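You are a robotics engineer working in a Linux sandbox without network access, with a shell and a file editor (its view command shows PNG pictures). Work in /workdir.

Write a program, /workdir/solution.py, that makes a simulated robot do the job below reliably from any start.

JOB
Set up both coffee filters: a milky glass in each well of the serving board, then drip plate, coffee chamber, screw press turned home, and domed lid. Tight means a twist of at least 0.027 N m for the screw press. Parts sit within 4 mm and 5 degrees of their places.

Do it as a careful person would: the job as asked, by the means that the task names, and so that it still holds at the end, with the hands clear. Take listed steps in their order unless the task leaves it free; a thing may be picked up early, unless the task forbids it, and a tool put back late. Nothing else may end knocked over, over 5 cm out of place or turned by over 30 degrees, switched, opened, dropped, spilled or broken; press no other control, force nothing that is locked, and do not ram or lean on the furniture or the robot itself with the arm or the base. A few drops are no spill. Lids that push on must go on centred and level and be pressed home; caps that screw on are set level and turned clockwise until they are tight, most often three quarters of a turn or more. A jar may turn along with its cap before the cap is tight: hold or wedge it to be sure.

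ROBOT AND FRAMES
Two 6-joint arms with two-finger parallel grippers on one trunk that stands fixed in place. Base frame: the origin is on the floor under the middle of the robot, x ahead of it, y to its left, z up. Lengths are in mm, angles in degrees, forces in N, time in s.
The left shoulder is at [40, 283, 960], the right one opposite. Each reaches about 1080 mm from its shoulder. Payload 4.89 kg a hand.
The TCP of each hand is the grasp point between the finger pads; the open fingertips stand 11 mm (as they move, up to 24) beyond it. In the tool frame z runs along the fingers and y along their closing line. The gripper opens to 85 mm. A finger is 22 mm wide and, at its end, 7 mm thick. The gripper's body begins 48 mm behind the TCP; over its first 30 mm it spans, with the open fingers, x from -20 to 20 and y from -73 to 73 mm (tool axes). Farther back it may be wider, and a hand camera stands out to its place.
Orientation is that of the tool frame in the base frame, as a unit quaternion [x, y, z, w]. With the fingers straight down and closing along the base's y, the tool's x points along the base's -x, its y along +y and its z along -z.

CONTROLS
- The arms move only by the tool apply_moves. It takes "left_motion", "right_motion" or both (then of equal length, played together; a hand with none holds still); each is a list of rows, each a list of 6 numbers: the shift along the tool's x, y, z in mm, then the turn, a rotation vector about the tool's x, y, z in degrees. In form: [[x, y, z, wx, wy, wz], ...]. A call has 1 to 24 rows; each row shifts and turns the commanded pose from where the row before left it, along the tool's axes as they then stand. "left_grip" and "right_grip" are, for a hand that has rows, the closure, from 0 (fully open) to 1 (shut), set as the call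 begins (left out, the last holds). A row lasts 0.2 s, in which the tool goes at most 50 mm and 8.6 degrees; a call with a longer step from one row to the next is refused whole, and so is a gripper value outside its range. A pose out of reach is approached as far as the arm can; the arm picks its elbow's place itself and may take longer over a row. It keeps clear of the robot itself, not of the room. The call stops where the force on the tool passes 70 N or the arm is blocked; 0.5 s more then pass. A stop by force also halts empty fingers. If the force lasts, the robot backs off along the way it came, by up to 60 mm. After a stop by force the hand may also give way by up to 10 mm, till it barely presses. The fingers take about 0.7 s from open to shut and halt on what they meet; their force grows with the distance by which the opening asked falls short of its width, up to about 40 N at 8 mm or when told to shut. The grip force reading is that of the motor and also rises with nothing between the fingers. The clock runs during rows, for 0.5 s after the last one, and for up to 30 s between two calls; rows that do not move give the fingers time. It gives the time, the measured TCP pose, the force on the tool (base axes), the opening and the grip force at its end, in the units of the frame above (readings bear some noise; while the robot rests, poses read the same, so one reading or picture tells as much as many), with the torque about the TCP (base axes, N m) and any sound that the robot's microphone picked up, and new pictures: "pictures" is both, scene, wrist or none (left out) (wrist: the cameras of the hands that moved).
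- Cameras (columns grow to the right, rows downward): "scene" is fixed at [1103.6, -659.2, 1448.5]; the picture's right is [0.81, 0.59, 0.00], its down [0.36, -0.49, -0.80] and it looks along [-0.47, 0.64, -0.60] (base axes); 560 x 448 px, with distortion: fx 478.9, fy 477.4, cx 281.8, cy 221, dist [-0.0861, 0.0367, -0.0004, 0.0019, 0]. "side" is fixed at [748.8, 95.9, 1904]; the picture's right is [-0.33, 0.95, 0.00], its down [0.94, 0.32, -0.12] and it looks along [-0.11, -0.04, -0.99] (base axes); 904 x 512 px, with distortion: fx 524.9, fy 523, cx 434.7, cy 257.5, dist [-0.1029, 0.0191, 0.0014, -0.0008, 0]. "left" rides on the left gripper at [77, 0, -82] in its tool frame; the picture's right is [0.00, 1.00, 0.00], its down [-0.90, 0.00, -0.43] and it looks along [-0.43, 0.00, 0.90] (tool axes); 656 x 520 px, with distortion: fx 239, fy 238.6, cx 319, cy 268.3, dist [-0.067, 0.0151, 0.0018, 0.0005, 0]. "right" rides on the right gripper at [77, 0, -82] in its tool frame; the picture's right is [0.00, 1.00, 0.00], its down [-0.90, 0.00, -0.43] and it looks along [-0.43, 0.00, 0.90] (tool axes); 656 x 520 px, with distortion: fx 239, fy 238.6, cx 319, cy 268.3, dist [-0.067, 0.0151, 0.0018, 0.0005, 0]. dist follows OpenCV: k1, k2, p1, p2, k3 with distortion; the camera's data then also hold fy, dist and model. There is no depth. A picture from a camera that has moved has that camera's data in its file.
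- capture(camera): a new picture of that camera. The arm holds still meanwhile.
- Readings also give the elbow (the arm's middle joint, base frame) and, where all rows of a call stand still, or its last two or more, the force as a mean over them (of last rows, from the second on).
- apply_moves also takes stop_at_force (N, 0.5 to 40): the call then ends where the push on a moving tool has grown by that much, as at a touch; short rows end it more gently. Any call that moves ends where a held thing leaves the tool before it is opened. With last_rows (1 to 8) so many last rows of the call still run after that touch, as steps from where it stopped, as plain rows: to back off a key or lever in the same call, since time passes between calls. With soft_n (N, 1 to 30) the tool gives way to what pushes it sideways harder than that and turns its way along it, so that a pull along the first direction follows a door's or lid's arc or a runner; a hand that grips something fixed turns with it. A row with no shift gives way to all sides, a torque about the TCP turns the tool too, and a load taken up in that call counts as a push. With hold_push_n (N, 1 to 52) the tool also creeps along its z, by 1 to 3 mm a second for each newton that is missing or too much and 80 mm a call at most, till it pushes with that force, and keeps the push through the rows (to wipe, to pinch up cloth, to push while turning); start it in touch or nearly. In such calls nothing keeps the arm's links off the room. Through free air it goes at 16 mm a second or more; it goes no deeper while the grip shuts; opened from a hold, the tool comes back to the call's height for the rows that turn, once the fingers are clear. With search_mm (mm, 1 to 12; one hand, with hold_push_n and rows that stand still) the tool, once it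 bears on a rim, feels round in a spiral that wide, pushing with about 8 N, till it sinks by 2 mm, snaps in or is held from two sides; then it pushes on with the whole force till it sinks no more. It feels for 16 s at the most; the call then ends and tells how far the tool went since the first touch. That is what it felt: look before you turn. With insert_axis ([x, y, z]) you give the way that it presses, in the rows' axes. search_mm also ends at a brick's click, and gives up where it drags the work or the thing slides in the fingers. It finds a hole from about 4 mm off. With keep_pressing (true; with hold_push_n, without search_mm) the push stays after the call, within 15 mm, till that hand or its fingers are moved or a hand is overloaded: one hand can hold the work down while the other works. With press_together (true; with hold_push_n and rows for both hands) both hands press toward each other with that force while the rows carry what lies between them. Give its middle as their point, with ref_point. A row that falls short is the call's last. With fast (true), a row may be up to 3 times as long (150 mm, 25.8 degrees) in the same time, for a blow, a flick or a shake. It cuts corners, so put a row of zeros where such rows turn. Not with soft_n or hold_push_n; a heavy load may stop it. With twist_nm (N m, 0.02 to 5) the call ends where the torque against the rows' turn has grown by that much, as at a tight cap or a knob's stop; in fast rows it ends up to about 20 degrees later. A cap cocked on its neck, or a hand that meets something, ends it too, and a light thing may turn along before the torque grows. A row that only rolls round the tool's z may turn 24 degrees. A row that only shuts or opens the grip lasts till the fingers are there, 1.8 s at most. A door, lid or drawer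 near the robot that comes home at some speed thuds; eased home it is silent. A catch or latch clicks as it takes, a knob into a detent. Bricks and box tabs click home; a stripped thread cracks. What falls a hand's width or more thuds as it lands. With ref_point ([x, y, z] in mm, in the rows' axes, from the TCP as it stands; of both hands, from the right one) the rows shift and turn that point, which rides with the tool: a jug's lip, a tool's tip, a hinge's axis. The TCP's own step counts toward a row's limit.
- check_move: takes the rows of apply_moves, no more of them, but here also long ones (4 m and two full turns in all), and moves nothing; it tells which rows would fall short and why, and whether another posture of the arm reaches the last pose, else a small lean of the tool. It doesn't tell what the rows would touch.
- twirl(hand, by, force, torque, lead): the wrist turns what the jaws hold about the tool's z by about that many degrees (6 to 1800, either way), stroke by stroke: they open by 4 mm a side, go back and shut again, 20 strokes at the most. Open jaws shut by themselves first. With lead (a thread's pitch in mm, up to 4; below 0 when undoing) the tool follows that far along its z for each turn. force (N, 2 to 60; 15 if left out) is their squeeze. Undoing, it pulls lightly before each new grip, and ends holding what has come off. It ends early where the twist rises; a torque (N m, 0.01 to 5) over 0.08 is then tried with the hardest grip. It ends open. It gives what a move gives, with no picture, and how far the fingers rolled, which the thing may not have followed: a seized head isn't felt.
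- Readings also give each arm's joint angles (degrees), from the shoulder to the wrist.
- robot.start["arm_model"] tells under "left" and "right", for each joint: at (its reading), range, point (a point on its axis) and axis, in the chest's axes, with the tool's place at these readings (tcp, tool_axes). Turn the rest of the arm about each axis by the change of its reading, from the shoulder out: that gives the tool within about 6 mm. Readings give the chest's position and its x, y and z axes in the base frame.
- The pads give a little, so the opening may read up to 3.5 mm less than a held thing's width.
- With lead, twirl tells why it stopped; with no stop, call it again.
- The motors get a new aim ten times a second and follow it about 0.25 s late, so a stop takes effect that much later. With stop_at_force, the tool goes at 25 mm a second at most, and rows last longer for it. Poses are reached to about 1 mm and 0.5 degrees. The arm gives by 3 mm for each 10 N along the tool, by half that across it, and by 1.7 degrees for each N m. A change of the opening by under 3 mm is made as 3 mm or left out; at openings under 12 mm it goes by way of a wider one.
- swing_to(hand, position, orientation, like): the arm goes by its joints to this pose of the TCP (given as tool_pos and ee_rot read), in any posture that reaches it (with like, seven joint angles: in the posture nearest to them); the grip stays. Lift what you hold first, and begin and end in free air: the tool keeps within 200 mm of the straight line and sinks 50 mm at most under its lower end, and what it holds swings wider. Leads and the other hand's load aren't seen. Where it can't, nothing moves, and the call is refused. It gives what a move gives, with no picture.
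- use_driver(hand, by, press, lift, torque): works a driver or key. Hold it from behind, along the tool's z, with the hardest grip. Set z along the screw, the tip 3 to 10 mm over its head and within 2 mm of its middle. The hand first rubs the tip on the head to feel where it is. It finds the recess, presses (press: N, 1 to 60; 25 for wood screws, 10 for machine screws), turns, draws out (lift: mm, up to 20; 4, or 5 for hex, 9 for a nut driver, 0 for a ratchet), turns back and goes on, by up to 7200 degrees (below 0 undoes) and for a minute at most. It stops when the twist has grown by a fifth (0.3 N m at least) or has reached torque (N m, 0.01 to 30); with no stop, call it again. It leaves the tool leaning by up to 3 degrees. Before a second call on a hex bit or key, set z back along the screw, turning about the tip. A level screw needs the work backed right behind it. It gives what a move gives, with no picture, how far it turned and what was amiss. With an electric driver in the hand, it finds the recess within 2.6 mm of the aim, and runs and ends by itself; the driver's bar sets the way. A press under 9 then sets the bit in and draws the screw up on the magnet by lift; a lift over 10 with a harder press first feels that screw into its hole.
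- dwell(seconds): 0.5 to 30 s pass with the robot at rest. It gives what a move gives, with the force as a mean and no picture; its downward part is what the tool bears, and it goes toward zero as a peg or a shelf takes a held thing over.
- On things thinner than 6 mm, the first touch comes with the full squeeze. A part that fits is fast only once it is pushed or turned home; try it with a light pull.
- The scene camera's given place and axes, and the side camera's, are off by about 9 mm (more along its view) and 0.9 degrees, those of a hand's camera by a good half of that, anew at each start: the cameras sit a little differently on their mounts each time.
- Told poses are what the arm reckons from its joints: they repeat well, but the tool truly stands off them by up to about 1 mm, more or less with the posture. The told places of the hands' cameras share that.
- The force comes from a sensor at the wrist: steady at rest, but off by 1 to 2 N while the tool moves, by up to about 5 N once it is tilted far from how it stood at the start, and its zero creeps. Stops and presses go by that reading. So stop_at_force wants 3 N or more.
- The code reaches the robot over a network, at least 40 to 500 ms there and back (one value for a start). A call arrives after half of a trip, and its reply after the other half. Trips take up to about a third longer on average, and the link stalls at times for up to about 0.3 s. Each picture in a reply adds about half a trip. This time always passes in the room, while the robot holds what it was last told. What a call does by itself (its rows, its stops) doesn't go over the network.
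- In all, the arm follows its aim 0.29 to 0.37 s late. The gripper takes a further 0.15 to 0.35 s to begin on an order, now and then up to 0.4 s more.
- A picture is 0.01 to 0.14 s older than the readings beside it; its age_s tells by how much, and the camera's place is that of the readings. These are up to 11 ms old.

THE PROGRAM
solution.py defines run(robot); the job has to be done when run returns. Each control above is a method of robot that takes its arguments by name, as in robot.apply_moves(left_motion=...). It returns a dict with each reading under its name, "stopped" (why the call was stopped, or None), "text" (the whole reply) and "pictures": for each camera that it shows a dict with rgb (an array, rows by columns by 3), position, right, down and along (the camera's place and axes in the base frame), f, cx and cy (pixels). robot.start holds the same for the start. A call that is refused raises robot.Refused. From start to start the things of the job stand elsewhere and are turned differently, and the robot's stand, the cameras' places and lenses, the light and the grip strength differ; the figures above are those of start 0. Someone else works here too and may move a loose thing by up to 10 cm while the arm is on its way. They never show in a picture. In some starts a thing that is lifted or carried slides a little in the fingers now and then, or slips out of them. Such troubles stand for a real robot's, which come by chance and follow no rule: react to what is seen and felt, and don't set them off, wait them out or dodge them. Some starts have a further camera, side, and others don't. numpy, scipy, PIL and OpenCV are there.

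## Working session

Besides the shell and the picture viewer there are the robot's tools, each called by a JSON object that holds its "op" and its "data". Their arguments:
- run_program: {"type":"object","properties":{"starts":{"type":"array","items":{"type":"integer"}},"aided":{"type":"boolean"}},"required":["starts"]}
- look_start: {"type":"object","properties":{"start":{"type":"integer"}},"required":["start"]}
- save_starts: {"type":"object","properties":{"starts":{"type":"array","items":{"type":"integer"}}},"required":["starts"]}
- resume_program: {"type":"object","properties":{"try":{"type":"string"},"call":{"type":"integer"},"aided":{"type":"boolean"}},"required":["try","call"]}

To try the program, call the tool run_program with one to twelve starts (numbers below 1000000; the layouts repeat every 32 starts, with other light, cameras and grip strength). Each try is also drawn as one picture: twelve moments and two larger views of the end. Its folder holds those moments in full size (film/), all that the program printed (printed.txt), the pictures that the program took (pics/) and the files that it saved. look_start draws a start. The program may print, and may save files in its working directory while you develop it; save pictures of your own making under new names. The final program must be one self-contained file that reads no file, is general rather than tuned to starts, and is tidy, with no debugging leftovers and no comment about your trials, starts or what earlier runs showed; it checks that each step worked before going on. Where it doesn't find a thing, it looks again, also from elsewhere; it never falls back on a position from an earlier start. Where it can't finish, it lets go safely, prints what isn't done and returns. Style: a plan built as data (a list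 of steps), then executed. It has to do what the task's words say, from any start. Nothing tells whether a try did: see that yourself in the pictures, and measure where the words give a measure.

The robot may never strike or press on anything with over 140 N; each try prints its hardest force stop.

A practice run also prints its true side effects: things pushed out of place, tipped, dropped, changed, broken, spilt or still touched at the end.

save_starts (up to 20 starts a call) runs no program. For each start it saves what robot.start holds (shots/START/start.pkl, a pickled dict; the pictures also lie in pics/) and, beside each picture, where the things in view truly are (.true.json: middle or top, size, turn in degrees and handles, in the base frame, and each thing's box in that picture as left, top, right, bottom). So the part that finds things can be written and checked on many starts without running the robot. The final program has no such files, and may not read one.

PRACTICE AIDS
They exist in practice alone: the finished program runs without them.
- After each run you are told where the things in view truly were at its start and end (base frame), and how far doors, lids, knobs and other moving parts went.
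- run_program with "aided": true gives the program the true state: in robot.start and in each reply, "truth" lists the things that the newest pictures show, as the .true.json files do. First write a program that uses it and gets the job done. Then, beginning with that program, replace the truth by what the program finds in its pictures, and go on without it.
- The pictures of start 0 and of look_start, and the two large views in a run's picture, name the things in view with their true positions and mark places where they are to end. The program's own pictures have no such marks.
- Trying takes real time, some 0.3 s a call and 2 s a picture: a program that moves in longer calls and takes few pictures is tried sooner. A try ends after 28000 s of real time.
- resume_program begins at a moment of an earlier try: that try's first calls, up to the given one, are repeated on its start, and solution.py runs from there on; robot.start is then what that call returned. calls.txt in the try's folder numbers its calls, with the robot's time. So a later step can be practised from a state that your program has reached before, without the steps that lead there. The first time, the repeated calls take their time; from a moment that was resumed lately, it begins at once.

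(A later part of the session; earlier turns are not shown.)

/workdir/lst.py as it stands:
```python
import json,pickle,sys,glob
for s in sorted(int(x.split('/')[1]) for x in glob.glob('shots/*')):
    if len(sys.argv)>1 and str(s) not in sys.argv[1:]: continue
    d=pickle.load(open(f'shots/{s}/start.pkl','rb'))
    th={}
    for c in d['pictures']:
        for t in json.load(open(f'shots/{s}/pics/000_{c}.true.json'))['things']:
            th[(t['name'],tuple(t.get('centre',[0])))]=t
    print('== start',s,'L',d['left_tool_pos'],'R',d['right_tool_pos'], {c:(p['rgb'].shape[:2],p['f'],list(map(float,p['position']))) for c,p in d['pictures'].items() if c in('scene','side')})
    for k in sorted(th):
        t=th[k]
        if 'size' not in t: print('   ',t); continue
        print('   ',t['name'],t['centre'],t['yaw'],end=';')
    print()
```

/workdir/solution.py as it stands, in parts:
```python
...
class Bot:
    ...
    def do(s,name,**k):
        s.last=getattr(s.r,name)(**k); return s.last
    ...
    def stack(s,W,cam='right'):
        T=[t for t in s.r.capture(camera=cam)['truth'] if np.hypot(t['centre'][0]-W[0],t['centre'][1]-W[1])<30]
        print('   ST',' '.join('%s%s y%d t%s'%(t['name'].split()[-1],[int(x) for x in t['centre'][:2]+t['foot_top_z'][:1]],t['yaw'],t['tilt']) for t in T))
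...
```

View /workdir/v/a.png

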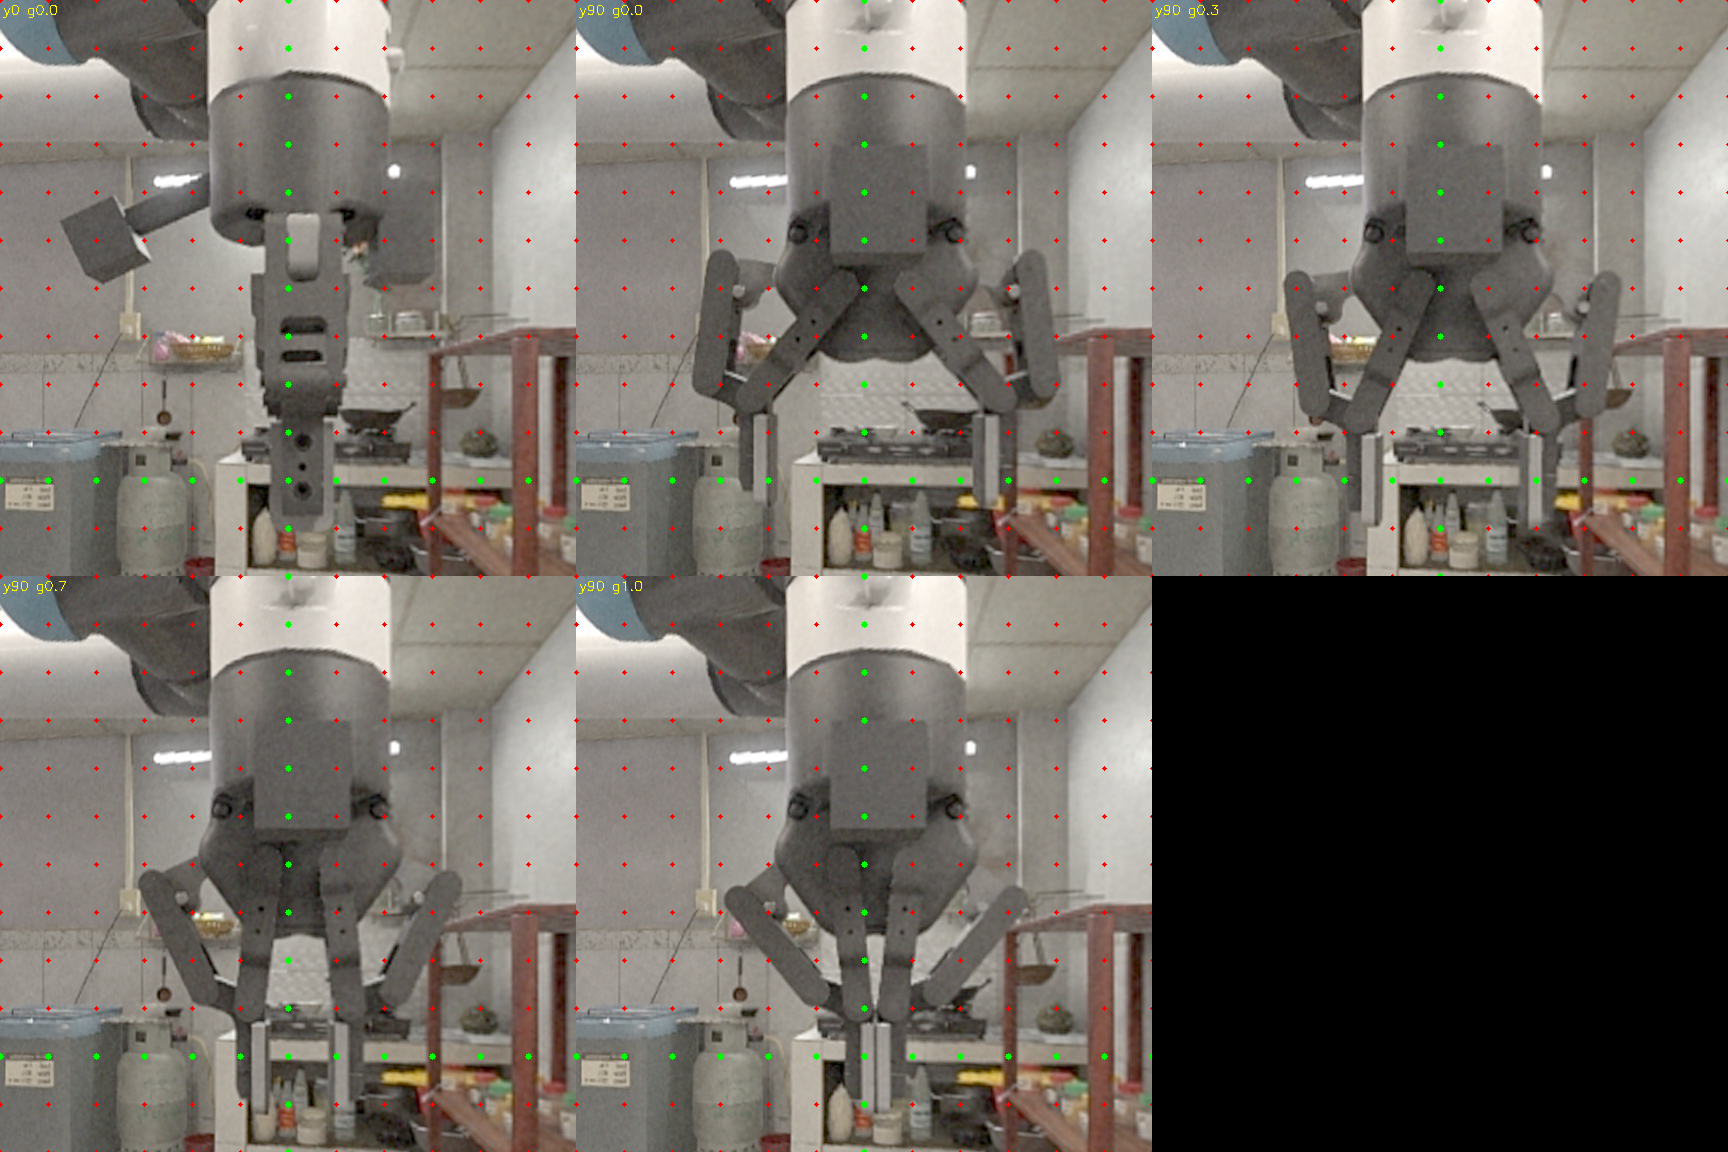

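```bash
cd /workdir && df -h . | tail -1; du -sh runs/*|tail -3; mkdir -p src && cat > src/a_core.py <<'E'
"""Sets up two drip coffee filters on a serving board.

Lengths are in mm, angles in degrees, forces in N. A hand's pose is the array
[x, y, z, yaw, lean]: the TCP, the turn about the vertical, and the lean about the closing line.
"""
import itertools
from dataclasses import dataclass, field

import cv2
import numpy as np
from scipy.ndimage import map_coordinates, maximum_filter
from scipy.optimize import least_squares
from scipy.spatial.transform import Rotation

UP = np.array([0.0, 0.0, 1.0])
FULL_OPENING = 85.0


class Unfinished(Exception):
    """A step cannot be completed."""


# ---------------------------------------------------------------- the things

@dataclass(frozen=True)
class Kind:
    """A round part. Heights count from its foot."""
    name: str
    radius: float
    height: float
    width: float      # between the pads when it is held
    opening: float    # of the jaws on the way to it
    hold: float       # height of the grip
    bite: float       # length of pad below the grip
    floor: float      # the fingertips stay above this height
    max_lean: float
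    rise: float       # its foot above the foot of what it is set on
    entry: float      # how far it sinks from the first possible touch to its seat


GLASS = Kind("milky glass", 31, 85, 61, 85, 82, 24, 40, 50, 8.0, 10)
PLATE = Kind("drip plate", 39.5, 19, 78, 85, 13, 8, 4.5, 45, 79.0, 6)
CHAMBER = Kind("coffee chamber", 30, 60, 60.5, 85, 49, 13, 28, 55, 8.0, 11)
PRESS = Kind("screw press", 25, 47, 16, 40, 40, 10, 27, 30, 26.5, 34)
LID = Kind("domed lid", 34, 37, 16.5, 40, 31, 5, 26, 30, 54.0, 18)
KINDS = (GLASS, PLATE, CHAMBER, PRESS, LID)

BOARD_LENGTH, BOARD_WIDTH, BOARD_HEIGHT = 210.0, 94.0, 17.0
WELL_RADIUS, WELL_SPACING = 28.5, 116.0


@dataclass(eq=False)
class Part:
    kind: Kind
    foot: np.ndarray


@dataclass
class World:
    """What is known of the counter and of what stands on it."""
    top: float = 0.0
    wells: np.ndarray = None
    loose: list = field(default_factory=list)
    stacks: tuple = field(default_factory=lambda: ([], []))
    clutter: np.ndarray = field(default_factory=lambda: np.zeros((0, 4)))

    def parts(self):
        return self.loose + self.stacks[0] + self.stacks[1]

    def obstacles(self, without=()):
        """Upright cylinders, as rows of x, y, radius and top."""
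        rows = [[*p.foot[:2], p.kind.radius, p.foot[2] + p.kind.height]
                for p in self.parts() if p not in without]
        for share in np.linspace(-0.15, 1.15, 5):
            spot = self.wells[0] + share * (self.wells[1] - self.wells[0])
            rows.append([*spot, 0.6 * BOARD_WIDTH, self.top + BOARD_HEIGHT])
        return np.vstack([rows, self.clutter])


# ---------------------------------------------------------------- the hand's shape

def wrap(angle):
    return (angle + 180.0) % 360.0 - 180.0


def tool_axes(pose):
    """The tool's axes as columns, for one pose or for an array of them."""
    yaw, lean = np.radians(pose[..., 3]), np.radians(pose[..., 4])
    ahead = np.stack([np.cos(yaw), np.sin(yaw), 0 * yaw], -1)
    cos, sin = np.cos(lean)[..., None], np.sin(lean)[..., None]
    return np.stack([-cos * ahead - sin * UP, np.cross(UP, ahead), sin * ahead - cos * UP], -1)


def raised(pose, height):
    return pose + np.array([0, 0, height, 0, 0])


def fingertip(opening):
    """How far the fingertips stand beyond the TCP; the fingers swing on links 57 mm long."""
    return np.sqrt(57.15 ** 2 - (opening / 2 - 5.7) ** 2) - 32.7


def hand_balls(opening):
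    """The hand as balls in the tool frame: rows of x, y, z and radius."""
    half, tip = opening / 2, fingertip(opening)
    finger = [(7, half + 4, tip - 4, 4), (5, half + 7, tip - 13, 7), (5, half + 7, tip - 27, 7),
              (8, half + 19, tip - 47, 12), (8, half / 2 + 38, tip - 68, 12), (8, 56, tip - 92, 12)]
    balls = [(sx * x, sy * y, z, r) for x, y, z, r in finger for sx in (-1, 1) for sy in (-1, 1)]
    balls += [(0, 0, -75, 27), (0, 0, -120, 42), (0, 0, -165, 42), (0, 0, -210, 48),
              (-42, 0, -98, 24), (55, 0, -110, 14), (84, 0, -98, 23)]
    return np.array(balls, float)


def grip_offset(kind, lean):
    """The TCP of a hand at yaw 0 that holds a part, seen from the part's foot."""
    axes = tool_axes(np.array([0, 0, 0, 0, lean], float))
    on_pad = np.array([5 * np.sin(np.radians(lean)) * (kind.bite < 12), 0, fingertip(kind.width) - kind.bite])
    offset = kind.hold * UP - axes @ on_pad
    lowest = offset[2] + min(axes[2] @ [x, 0, fingertip(kind.width)] for x in (-11, 11))
    return offset + max(0.0, kind.floor - lowest) * UP


def hand_at(foot, offset, yaw, lean):
    """The poses that put a part's foot at a place; the arguments may be arrays."""
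    yaw, lean = np.broadcast_arrays(np.asarray(yaw, float), lean)
    cos, sin = np.cos(np.radians(yaw)), np.sin(np.radians(yaw))
    x, y, z = np.moveaxis(offset, -1, 0)
    return np.stack([foot[0] + cos * x - sin * y, foot[1] + sin * x + cos * y, foot[2] + z + 0 * yaw, yaw, lean], -1)


# ---------------------------------------------------------------- an arm

class Arm:
    """One arm: its reach, its moves and its camera."""

    def __init__(self, robot, side, world):
        self.robot, self.side, self.world = robot, side, world
        self.reply = robot.start
        model = robot.start["arm_model"][side]
        points, axes = np.array(model["point"]), np.array(model["axis"])
        link = lambda a, b: np.linalg.norm(np.cross(points[b] - points[a], axes[1]))
        neck = (points[6] - points[5]) @ axes[5]
        self.base = points[0] + robot.start["chest position"]
        self.span = link(1, 3) + link(3, 4)
        self.sideways = (points[5] - points[0]) @ axes[1]
        self.neck = abs(neck)
        self.length = np.linalg.norm(model["tcp"] - points[5] - neck * axes[5])
        self.roll_limit = model["range"][6][1] - 8
        self.mounts = []
        self.camera_error = np.zeros(6)
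        self.load = np.zeros((0, 4))
        self.take_reading()
        self.home = self.pose.copy()

    def read(self, name):
        return self.reply[f"{self.side}_{name}"]

    def told_frame(self):
        return np.array(self.read("tool_pos"), float), Rotation.from_quat(self.read("ee_rot")).as_matrix()

    def take_reading(self):
        """Takes the measured pose as the one that the next rows start from."""
        self.aim = self.told_frame()

    @property
    def pose(self):
        place, axes = self.aim
        yaw = np.degrees(np.arctan2(-axes[0, 1], axes[1, 1]))
        pose = np.array([*place, yaw, np.degrees(np.arctan2(-axes[2, 0], -axes[2, 2]))])
        return self.unwound(pose)

    def heading(self, place):
        away = place[..., :2] - self.base[:2]
        distance = np.linalg.norm(away, axis=-1)
        return np.degrees(np.arctan2(away[..., 1], away[..., 0]) - np.arcsin(self.sideways / distance))

    def unwound(self, pose):
        """The same pose, with the yaw that the wrist gets to without passing its stop."""
        pose = np.array(pose, float)
        heading = self.heading(pose)
        pose[..., 3] = heading + wrap(pose[..., 3] - heading)
        return pose

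    def wrist(self, pose):
        """The two corners of the wrist, the arm's spare length, and the roll of the last joint."""
        axes = tool_axes(pose)
        outer = pose[..., :3] - self.length * axes[..., 2]
        heading = np.radians(self.heading(outer))
        across = np.stack([-np.sin(heading), np.cos(heading), 0 * heading], -1)
        ahead = np.cross(axes[..., 2], across)
        ahead /= np.linalg.norm(ahead, axis=-1, keepdims=True)
        inner = outer - self.neck * ahead - self.sideways * across
        spare = self.span - np.linalg.norm(inner - self.base, axis=-1)
        roll = np.arctan2(-np.sum(axes[..., 1] * ahead, -1), np.sum(axes[..., 1] * np.cross(ahead, axes[..., 2]), -1))
        return outer, inner, spare, np.degrees(roll)

    def spare(self, pose):
        """The arm's spare length at a pose; below zero it is out of reach."""
        _, _, spare, roll = self.wrist(pose)
        return np.where(abs(roll) > self.roll_limit, -1000.0, spare)

    def within_reach(self, pose, spare=2.0):
        """The pose, drawn toward the shoulder as far as it is out of reach."""
        pose = np.array(pose, float)
        for _ in range(4):
            inward = self.base[:2] - pose[..., :2]
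            short = np.maximum(0, spare - self.wrist(pose)[2])[..., None]
            pose[..., :2] += 1.05 * short * inward / np.linalg.norm(inward, axis=-1, keepdims=True)
        return pose

    def balls(self, poses, opening, load):
        """Centres and radii of the balls that enclose wrist, hand and load at each pose."""
        shape = np.vstack([hand_balls(opening), load])
        centres = poses[:, None, :3] + np.einsum("nij,bj->nbi", tool_axes(poses), shape[:, :3])
        outer, inner, _, _ = self.wrist(poses)
        joints = np.stack([outer, (outer + inner) / 2, inner, 0.85 * inner + 0.15 * self.base], 1)
        return np.concatenate([centres, joints], 1), np.r_[shape[:, 3], 62, 70, 62, 50]

    def clearance(self, poses, opening, obstacles):
        """The gap between the hand and the nearest obstacle at each pose."""
        centres, radii = self.balls(poses, opening, np.zeros((0, 4)))
        gap = np.min((centres[..., 2] - radii - self.world.top)[:, radii > 10], axis=1)
        for x, y, radius, top in obstacles:
            aside = np.hypot(centres[..., 0] - x, centres[..., 1] - y) - radius
            above = centres[..., 2] - top
            distance = np.hypot(np.maximum(aside, 0), np.maximum(above, 0)) + np.minimum(np.maximum(aside, above), 0)
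            gap = np.minimum(gap, np.min(distance - radii, axis=1))
        return gap

    def route(self, start, goal, opening, load, obstacles, margin=14.0):
        """Poses from start to goal, straight in plan and as high as the obstacles ask."""
        start, goal = self.unwound(start), self.unwound(goal)
        count = int(max(np.linalg.norm((goal - start)[:2]) / 8, np.max(abs(goal - start)[3:]) / 4)) + 2
        poses = np.linspace(start, goal, count)
        centres, radii = self.balls(poses, opening, load)
        lift = np.zeros(count)
        for x, y, radius, top in obstacles:
            over = np.hypot(centres[..., 0] - x, centres[..., 1] - y) < radius + radii + margin
            lift = np.maximum(lift, np.max(over * (top + margin + radii - centres[..., 2]), axis=1))
        need = poses[:, 2] + lift
        poses[:, 2] = np.minimum(np.maximum.accumulate(need), np.maximum.accumulate(need[::-1])[::-1])
        return np.vstack([start, poses, goal])

    def call(self, rows, opening=None, look=False, **options):
        """Plays rows; returns why the call was stopped, or None."""
        if opening is not None:
            options[f"{self.side}_grip"] = float(np.clip(1 - opening / FULL_OPENING, 0, 1))
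        if look:
            options["pictures"] = "wrist"
        self.reply = self.robot.apply_moves(**{f"{self.side}_motion": rows}, **options)
        return self.reply["stopped"]

    def follow(self, poses, look=False, **options):
        """Moves through poses, one row each; returns why the move was stopped, or None."""
        frames = [(pose[:3].copy(), tool_axes(pose)) for pose in poses]
        frames += frames[-1:] * (2 if look else 0)
        while frames:
            batch, frames, rows = frames[:24], frames[24:], []
            for place, axes in batch:
                turn = Rotation.from_matrix(self.aim[1].T @ axes).as_rotvec(degrees=True)
                rows.append(np.r_[self.aim[1].T @ (place - self.aim[0]), turn].tolist())
                self.aim = place, axes
            stopped = self.call(rows, look=look and not frames, **options)
            if stopped or np.linalg.norm(self.told_frame()[0] - self.aim[0]) > 8:
                self.take_reading()
            if stopped:
                return stopped
        return None

    def glide(self, path, pace=40.0, **options):
        """Moves along a path at up to pace mm a row, slower at its ends and corners."""
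        path = np.vstack([self.pose, path])
        steps = np.diff(path, axis=0)
        rows = np.maximum(np.linalg.norm(steps[:, :3], axis=1) / pace, np.linalg.norm(steps[:, 3:], axis=1) / 7.5)
        if pace > 15:
            rows = np.maximum(rows, abs(steps[:, 2]) / 25)
        clock = np.r_[0, np.cumsum(rows + 1e-9)]
        ticks = np.linspace(0, clock[-1], int(np.ceil(clock[-1] + 1e-6)) + 1)
        if pace > 15 and clock[-1] > 1:
            ticks = np.r_[0, ticks[1] / 3, ticks[1:-1], clock[-1] - ticks[1] / 3, clock[-1]]
        poses = np.stack([np.interp(ticks[1:], clock, column) for column in path.T], -1)
        return self.follow(poses, **options)

    def travel(self, goal, opening=None, without=(), **options):
        """Goes to a pose over everything that stands in the way."""
        width = max(self.read("grip_width"), opening or 0)
        path = self.route(self.pose, goal, width, self.load, self.world.obstacles(without))
        return self.glide(self.within_reach(path), 30.0 if len(self.load) else 45.0, opening=opening, **options)

    def grip(self, opening, look=False):
        self.call([[0.0] * 6], opening=opening, look=look)
        return self.read("grip_width")

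    def view(self):
        """The hand camera's picture from the last call, or else a new one."""
        picture = (self.reply.get("pictures") or {}).get(self.side)
        if picture is None:
            picture = self.robot.capture(camera=self.side)["pictures"][self.side]
        view = View(picture, self.camera_error, self.read("grip_width"))
        place, axes = self.told_frame()
        self.mounts.append(np.c_[axes.T @ view.told_axes, axes.T @ (view.told_place - place)])
        mount = np.mean(self.mounts, axis=0)
        axes = view.told_axes @ orthonormal(mount[:, :3]).T
        view.hand = view.told_place - axes @ mount[:, 3], axes
        return view

    def settle(self, view):
        """In free air the camera's place tells the hand's pose better than the readings do."""
        self.aim = view.hand


def orthonormal(matrix):
    left, _, right = np.linalg.svd(matrix)
    return left @ right

E
cat > dev/stubview.py <<'E'
class View:
    def __init__(self, picture, error, opening=None):
        self.told_place=np.array(picture['position'],float)
        self.told_axes=orthonormal(np.array([picture['right'],picture['down'],picture['along']],float).T)
E
cat > dev/aided1.py <<'E'
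import pickle, json
class Rec:
    """records every call"""
    def __init__(s,robot):
        s.r=robot; s.start=robot.start; s.Refused=robot.Refused; s.log=[]; s.n=0; s.tag=''; s.truth=robot.start.get('truth')
        s.log.append(dict(n=0,name='start',tag='',reply={k:v for k,v in robot.start.items() if k!='pictures'},pics=list(robot.start['pictures'])))
    def __getattr__(s,name):
        def f(**k):
            r=getattr(s.r,name)(**k); s.n+=1
            if r.get('pictures'): s.truth=r.get('truth')
            s.log.append(dict(n=s.n,name=name,tag=s.tag,args=k,reply={a:b for a,b in r.items() if a not in('pictures',)},pics=list(r.get('pictures') or {})))
            extra=[l for l in r['text'].split('\n') if not l.startswith(('t:','left','right','chest','taken','stopped in row'))]
            if extra or (r['stopped'] and 'as much as was asked' not in r['stopped'] and 'amount asked' not in r['stopped']): print('   !!',s.n,s.tag,r['stopped'],extra)
            return r
        return f
    def save(s): pickle.dump(s.log,open('log.pkl','wb'))
def true_part(rec,name,near):
    T=[t for t in rec.truth if t['name']==name]
    if not T: return None
    t=min(T,key=lambda t:np.linalg.norm(np.array(t['centre'])-np.r_[near[:2],near[2]+20]))
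    return t
def tfoot(t): return np.array([t['centre'][0],t['centre'][1],t['foot_top_z'][0]],float)
def gaze(arm,target,turn,lean,distance):
    pose=np.array([0,0,0,arm.heading(target)+turn,lean],float); A=tool_axes(pose)
    pose[:3]=target-A@(np.array([77,0,-82.])+distance*np.array([-0.2,0,0.98]))
    return arm.unwound(arm.within_reach(pose,12))
def load_balls(kind,offset,lean):
    A=tool_axes(np.array([0,0,0,0,lean],float)); r=kind.radius
    pts=[np.array([(r-10)*np.cos(a),(r-10)*np.sin(a),10]) for a in np.arange(8)*np.pi/4]
    return np.array([[*(A.T@(p-offset)),10] for p in pts])
def seat(world,kind,w):
    st=world.stacks[w]
    if not st: return np.r_[world.wells[w],world.top+kind.rise]
    under=st[-2] if kind is LID else st[-1]
    return under.foot+kind.rise*UP
def plan_move(arm,world,part,target,stack):
    kind=part.kind; best=None
    turns=np.arange(-165,166,15.)
    for lean in sorted(np.arange(-kind.max_lean,kind.max_lean+1,5.),key=abs):
        if best and best[0]<abs(lean): break
        off=grip_offset(kind,lean); cost=[];P=[]
        for foot,lift,op,wo in ((part.foot,100-kind.floor,kind.opening,[part]),(target,kind.entry+30,min(85,kind.width+20),[part]+stack)):
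            poses=hand_at(foot,off,arm.heading(foot)+turns,lean)
            spare=np.minimum(arm.spare(poses),arm.spare(raised(poses,lift)))
            gap=arm.clearance(poses,op,world.obstacles(wo))
            cost.append(np.where((spare<3)|(gap<2),1e4,0)+np.maximum(0,25-spare)*0.8+np.maximum(0,20-gap)*2+0.03*abs(turns)); P.append(poses)
        C=cost[0][:,None]+cost[1][None]+0.03*abs(turns[:,None]-turns[None])+abs(lean)+max(0,lean-10)*0.5
        i,j=np.unravel_index(C.argmin(),C.shape)
        if best is None or C[i,j]<best[0]: best=(C[i,j],arm,part,P[0][i],P[1][j])
    return best
def park(arm):
    goal=np.array([430,0.9*arm.base[1],1120,0,0.])
    if np.linalg.norm(arm.pose[:3]-goal[:3])>10: arm.travel(goal)
def run(robot):
    rec=Rec(robot)
    try: job(rec)
    finally: rec.save()
def job(rec):
    world=World(top=800.); arms=[Arm(rec,s,world) for s in('left','right')]
    b=BOARDS[tuple(round(x) for x in rec.start['pictures']['scene']['position'])] if False else None
    T=rec.start['truth']
    for t in T:
        for k in KINDS:
            if k.name==t['name']: world.loose.append(Part(k,tfoot(t)))
    xy=np.array([p.foot[:2] for p in world.loose]); c,ang=board_from(rec)
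    u=np.array([np.cos(np.radians(ang)),np.sin(np.radians(ang))]); v=np.array([-u[1],u[0]])
    world.wells=np.array([c-58*u,c+58*u]); print('board',c,ang)
    side=np.sign(np.mean((xy-c)@v))
    d=-side*v; e=np.array([-d[1],d[0]])
    world.clutter=np.array([[*(c+a*d+b*e),r,800+h] for a,b,r,h in((195,-250,85,66),(195,-70,70,55),(170,105,85,35),(145,275,34,95))])
    def use(arm):
        for o in arms:
            if o is not arm: park(o)
    def look(arm,goal,tag,**k):
        rec.tag=tag; st=arm.travel(goal,look=True,**k); v=arm.view(); arm.settle(v); rec.tag=''; return v
    for arm in arms:
        use(arm); arm.view()
        for s in(-360,-120,120,360):
            tg=np.r_[c+s*u,800]
            if min(arms,key=lambda a:np.linalg.norm(a.base-tg)) is arm or (abs(s)<200 and False):
                far=np.linalg.norm(arm.base-tg)
                look(arm,gaze(arm,tg,0,np.clip((far-800)/6,0,20),290),'survey')
        for turn,lean in((0,20),(90,0),(160,-30),(-90,0)):
            look(arm,gaze(arm,np.r_[c,817],turn,lean,230),'calib')
    for kind in KINDS:
      for w in (0,1):
        target=seat(world,kind,w); stack=world.stacks[w]
        def best_for(p,w): return min((plan_move(a,world,p,seat(world,kind,w),world.stacks[w]) for a in arms),key=lambda b:b[0]+0.03*np.linalg.norm(b[3][:2]-b[4][:2])+0.02*np.linalg.norm(b[4][:2]-b[1].base[:2]))
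        cands=[p for p in world.loose if p.kind is kind]
        part=min(cands,key=lambda p:np.linalg.norm(p.foot[:2]-world.wells[w])-np.linalg.norm(p.foot[:2]-world.wells[1-w]))
        for attempt in range(4):
            cost,arm,_,pick,place=best_for(part,w)
            use(arm)
            print(kind.name,w,arm.side,'cost %.0f'%cost,np.round(pick),np.round(place))
            look(arm,raised(pick,100-kind.floor),'hover '+kind.name,opening=kind.opening)
            t=true_part(rec,kind.name,part.foot); moved=np.linalg.norm(tfoot(t)-part.foot); part.foot=tfoot(t)
            if moved>3: print('   MOVED at hover',moved); continue
            off=grip_offset(kind,pick[4]); pick=hand_at(part.foot,off,pick[3],pick[4])
            rec.tag='down '+kind.name
            arm.glide([raised(pick,kind.height-kind.floor+14)])
            st=arm.glide([pick],5,stop_at_force=4,look=True); v=arm.view()
            t=true_part(rec,kind.name,part.foot); moved=np.linalg.norm(tfoot(t)-part.foot); part.foot=tfoot(t)
            if moved>3 or st:
                print('   MOVED at grasp',moved,st); arm.glide([raised(pick,100-kind.floor)]); continue
            rec.tag='grip '+kind.name
            wd=arm.grip(0,look=True); v=arm.view()
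            def inhand():
                t=true_part(rec,kind.name,arm.pose[:3]-off); P=arm.pose
                d=np.array(t['centre'])-[0,0,kind.height/2]-(hand_at(np.zeros(3),off,P[3],P[4])[:3]*-1+P[:3])
                a=np.radians(P[3]); return np.round([d[0]*np.cos(a)+d[1]*np.sin(a),-d[0]*np.sin(a)+d[1]*np.cos(a),d[2]],1),t['tilt'],d,t
            print('   grip',wd,inhand()[:2])
            world.loose.remove(part); arm.load=load_balls(kind,off,pick[4])
            rec.tag='lift '+kind.name
            st=arm.glide([raised(pick,25)],12)
            if not st:
                rec.tag='over '+kind.name
                st=arm.travel(raised(place,kind.entry+30),look=True)
            v=arm.view(); ih=inhand(); print('   over',arm.read('grip_width'),ih[:2],st)
            if st or abs(arm.read('grip_width')-kind.width)>3 or np.linalg.norm(ih[0])>25:
                print('   LOST',ih[3]); rec.tag='lost'; rec.dwell(seconds=1); arm.reply={**arm.reply,'pictures':None}; arm.view(); t=true_part(rec,kind.name,part.foot); print('   now',t, arm.pose)
                arm.load=np.zeros((0,4)); part.foot=tfoot(t); world.loose.append(part)
                if t['tilt']>10: return
                continue
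            arm.settle(v)
            if np.linalg.norm(ih[2])>2: place=place-np.r_[ih[2],0,0]; print('   SLID')
            rec.tag='set '+kind.name
            arm.glide([raised(place,kind.entry+5)],12)
            st=arm.glide([raised(place,-5)],2.5,stop_at_force=4,look=True); v=arm.view()
            print('   touch',round(arm.pose[2]-place[2],1),arm.read('contact_force'),inhand()[:2])
            arm.load=np.zeros((0,4))
            rec.tag='after '+kind.name
            arm.grip(min(85,kind.width+(10 if kind is PRESS else 20)))
            up=raised(arm.pose,kind.height-kind.floor+15)
            arm.glide(arm.within_reach(np.linspace(arm.pose,up,4)),20)
            arm.glide([arm.within_reach(raised(up,10))],20,look=True,opening=85); v=arm.view(); arm.settle(v)
            t=true_part(rec,kind.name,target); part.foot=tfoot(t); stack.append(part); print('   placed',np.round(part.foot-target,1),t['tilt'])
            if kind is PRESS: tighten(rec,arm,world,stack)
            break
    for a in arms: park(a)
def tighten(rec,arm,world,stack):
    rec.tag='turn'
    part=stack[-1]; off=grip_offset(PRESS,0); foot=np.r_[stack[-2].foot[:2],part.foot[2]]
    hd=arm.heading(foot); P=lambda turn,dz=0:hand_at(foot+dz*UP,off,hd+turn,0)
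    print('   spare',arm.spare(P(0)))
    arm.grip(26)
    arm.glide([arm.within_reach(P(0,22))]); arm.glide([P(0,14),P(0)],8)
    def roll(a,b,dz,step=23,**k):
        n=int(np.ceil(abs(b-a)/step)); return arm.follow(np.linspace(P(a,dz[0]),P(b,dz[1]),n+1)[1:],**k)
    cur=0; sunk=0
    for s in range(9):
        roll(cur,165,(-sunk,-sunk)); arm.grip(0); arm.glide([P(165,-sunk-2.5)],2.5)
        f0=arm.read('contact_force')
        st=roll(165,-165,(-sunk-2.5,-sunk-3.2),twist_nm=0.05); sunk+=0.69*(165+hd-arm.pose[3])/330
        cur=arm.pose[3]-hd
        print('   stroke',s,f0,arm.read('contact_force'),round(cur),arm.read('ft_torque'),arm.read('tool_pos'),bool(st))
        if st: break
        arm.glide([P(cur,-sunk)],5); arm.grip(25)
    for k in range(3):
        arm.reply=rec.dwell(seconds=0.5); print('   dwell',arm.read('contact_force'),arm.read('ft_torque'))
    arm.glide([P(cur,-sunk-3)],2.5); roll(cur,cur-8,(-sunk-3,-sunk-3),step=2)
    for k in range(4):
        arm.reply=rec.dwell(seconds=0.5); print('   twist',arm.read('contact_force'),arm.read('ft_torque'))
    arm.glide([P(cur-8,-sunk)],5); arm.grip(25); roll(cur-8,0,(-sunk,-sunk))
    rec.tag='after turn'
    arm.glide(arm.within_reach(np.linspace(P(0),P(0,25),4)),10); arm.glide([arm.within_reach(P(0,40))],20,look=True,opening=85); arm.settle(arm.view())
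    for p in stack:
        t=true_part(rec,p.kind.name,p.foot); p.foot=tfoot(t); print('   ',p.kind.name,p.foot,t['yaw'],t['tilt'],end='')
    print()
def board_from(rec):
    for t in rec.start['truth']:
        if t['name']=='serving board': return np.array(t['centre'][:2]),t['yaw']
    names={t['name']:t for t in rec.start['truth']}
    if 'mixing bowl' in names and abs(abs(names['mixing bowl']['yaw'])-180)<5: return np.array(names['mixing bowl']['centre'][:2])+[70,195],0.
    return np.array([855.,-10]),-90.
E
cat src/a_core.py dev/stubview.py dev/aided1.py > solution.py; python3 - <<'E'
import pickle,numpy as np,types
import solution as S
d=pickle.load(open('shots/0/start.pkl','rb'))
r=types.SimpleNamespace(start=d)
for s in('left','right'):
    a=S.Arm(r,s,S.World()); print(a.base,a.span,a.sideways,a.neck,a.length,a.pose,a.wrist(a.pose)[2:],a.heading(a.pose))
print(a.wrist(np.array([854.3,-68,1019.1,0,0])), a.wrist(np.array([906.6,-96,912,0,0]))[2])
for k in S.KINDS: print(k.name,[np.round(S.grip_offset(k,l),1) for l in(0,15,-30)])
E
python3 lst.py 1 5 8 10| cut -c1-50 | grep -v "^   " ; grep -l "serving board" shots/*/pics/000_scene.true.json
```

```text
/dev/vda        252G  1.7G   80G   3% /
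41M	runs/007_start0
15M	runs/008_start0
21M	runs/009_start2
[ 60.1 419.8 959.8] 817.0346183720873 -134.00012 100.04950000000004 242.04010547297977 [ 5.81100000e+02  2.07200000e+02  1.05660000e+03  1.77635684e-15
 -0.00000000e+00] (np.float64(256.545357171555), np.float64(8.422008546028565)) -8.422008546028563
[  60.1 -420.2  959.8] 816.932496851814 133.99442 99.96486000000004 241.99001163807634 [ 6.1820000e+02 -3.2570000e+02  1.1335000e+03  1.0658141e-14
 -0.0000000e+00] (np.float64(204.32331463366756), np.float64(4.082657380536944)) -4.082657380536933
(array([ 854.3       ,  -68.        , 1261.09001164]), array([ 792.53939411, -223.34833564, 1261.09001164]), np.float64(0.8481170736137074), np.float64(-15.043426506781396)) -2.932735170598221
milky glass [array([ 0. ,  0. , 76.8]), array([ 1.3,  0. , 77. ]), array([-2.6,  0. , 77.5])]
drip plate [array([ 0. ,  0. , 18.7]), array([-0.2,  0. , 20.6]), array([ 0.7,  0. , 21.9])]
coffee chamber [array([ 0. ,  0. , 54.9]), array([-1.5,  0. , 54.7]), array([ 3. ,  0. , 54.1])]
screw press [array([ 0. ,  0. , 54.4]), array([-2.5,  0. , 54.2]), array([ 5. ,  0. , 53.7])]
domed lid [array([ 0. ,  0. , 50.4]), array([-3.8,  0. , 52.4]), array([ 7.5,  0. , 52.6])]
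== start 1 L [540.6, 149.0, 1059.6] R [563.9, -458
== start 5 L [592.2, 142.5, 1057.1] R [552.1, -288
== start 8 L [519.3, 210.4, 1041.2] R [522.2, -318
== start 10 L [531.3, 177.5, 1137.3] R [509.8, -23
shots/0/pics/000_scene.true.json
shots/11/pics/000_scene.true.json
shots/12/pics/000_scene.true.json
shots/14/pics/000_scene.true.json
shots/15/pics/000_scene.true.json
shots/2/pics/000_scene.true.json
shots/4/pics/000_scene.true.json
shots/6/pics/000_scene.true.json
shots/7/pics/000_scene.true.json
shots/9/pics/000_scene.true.json
```

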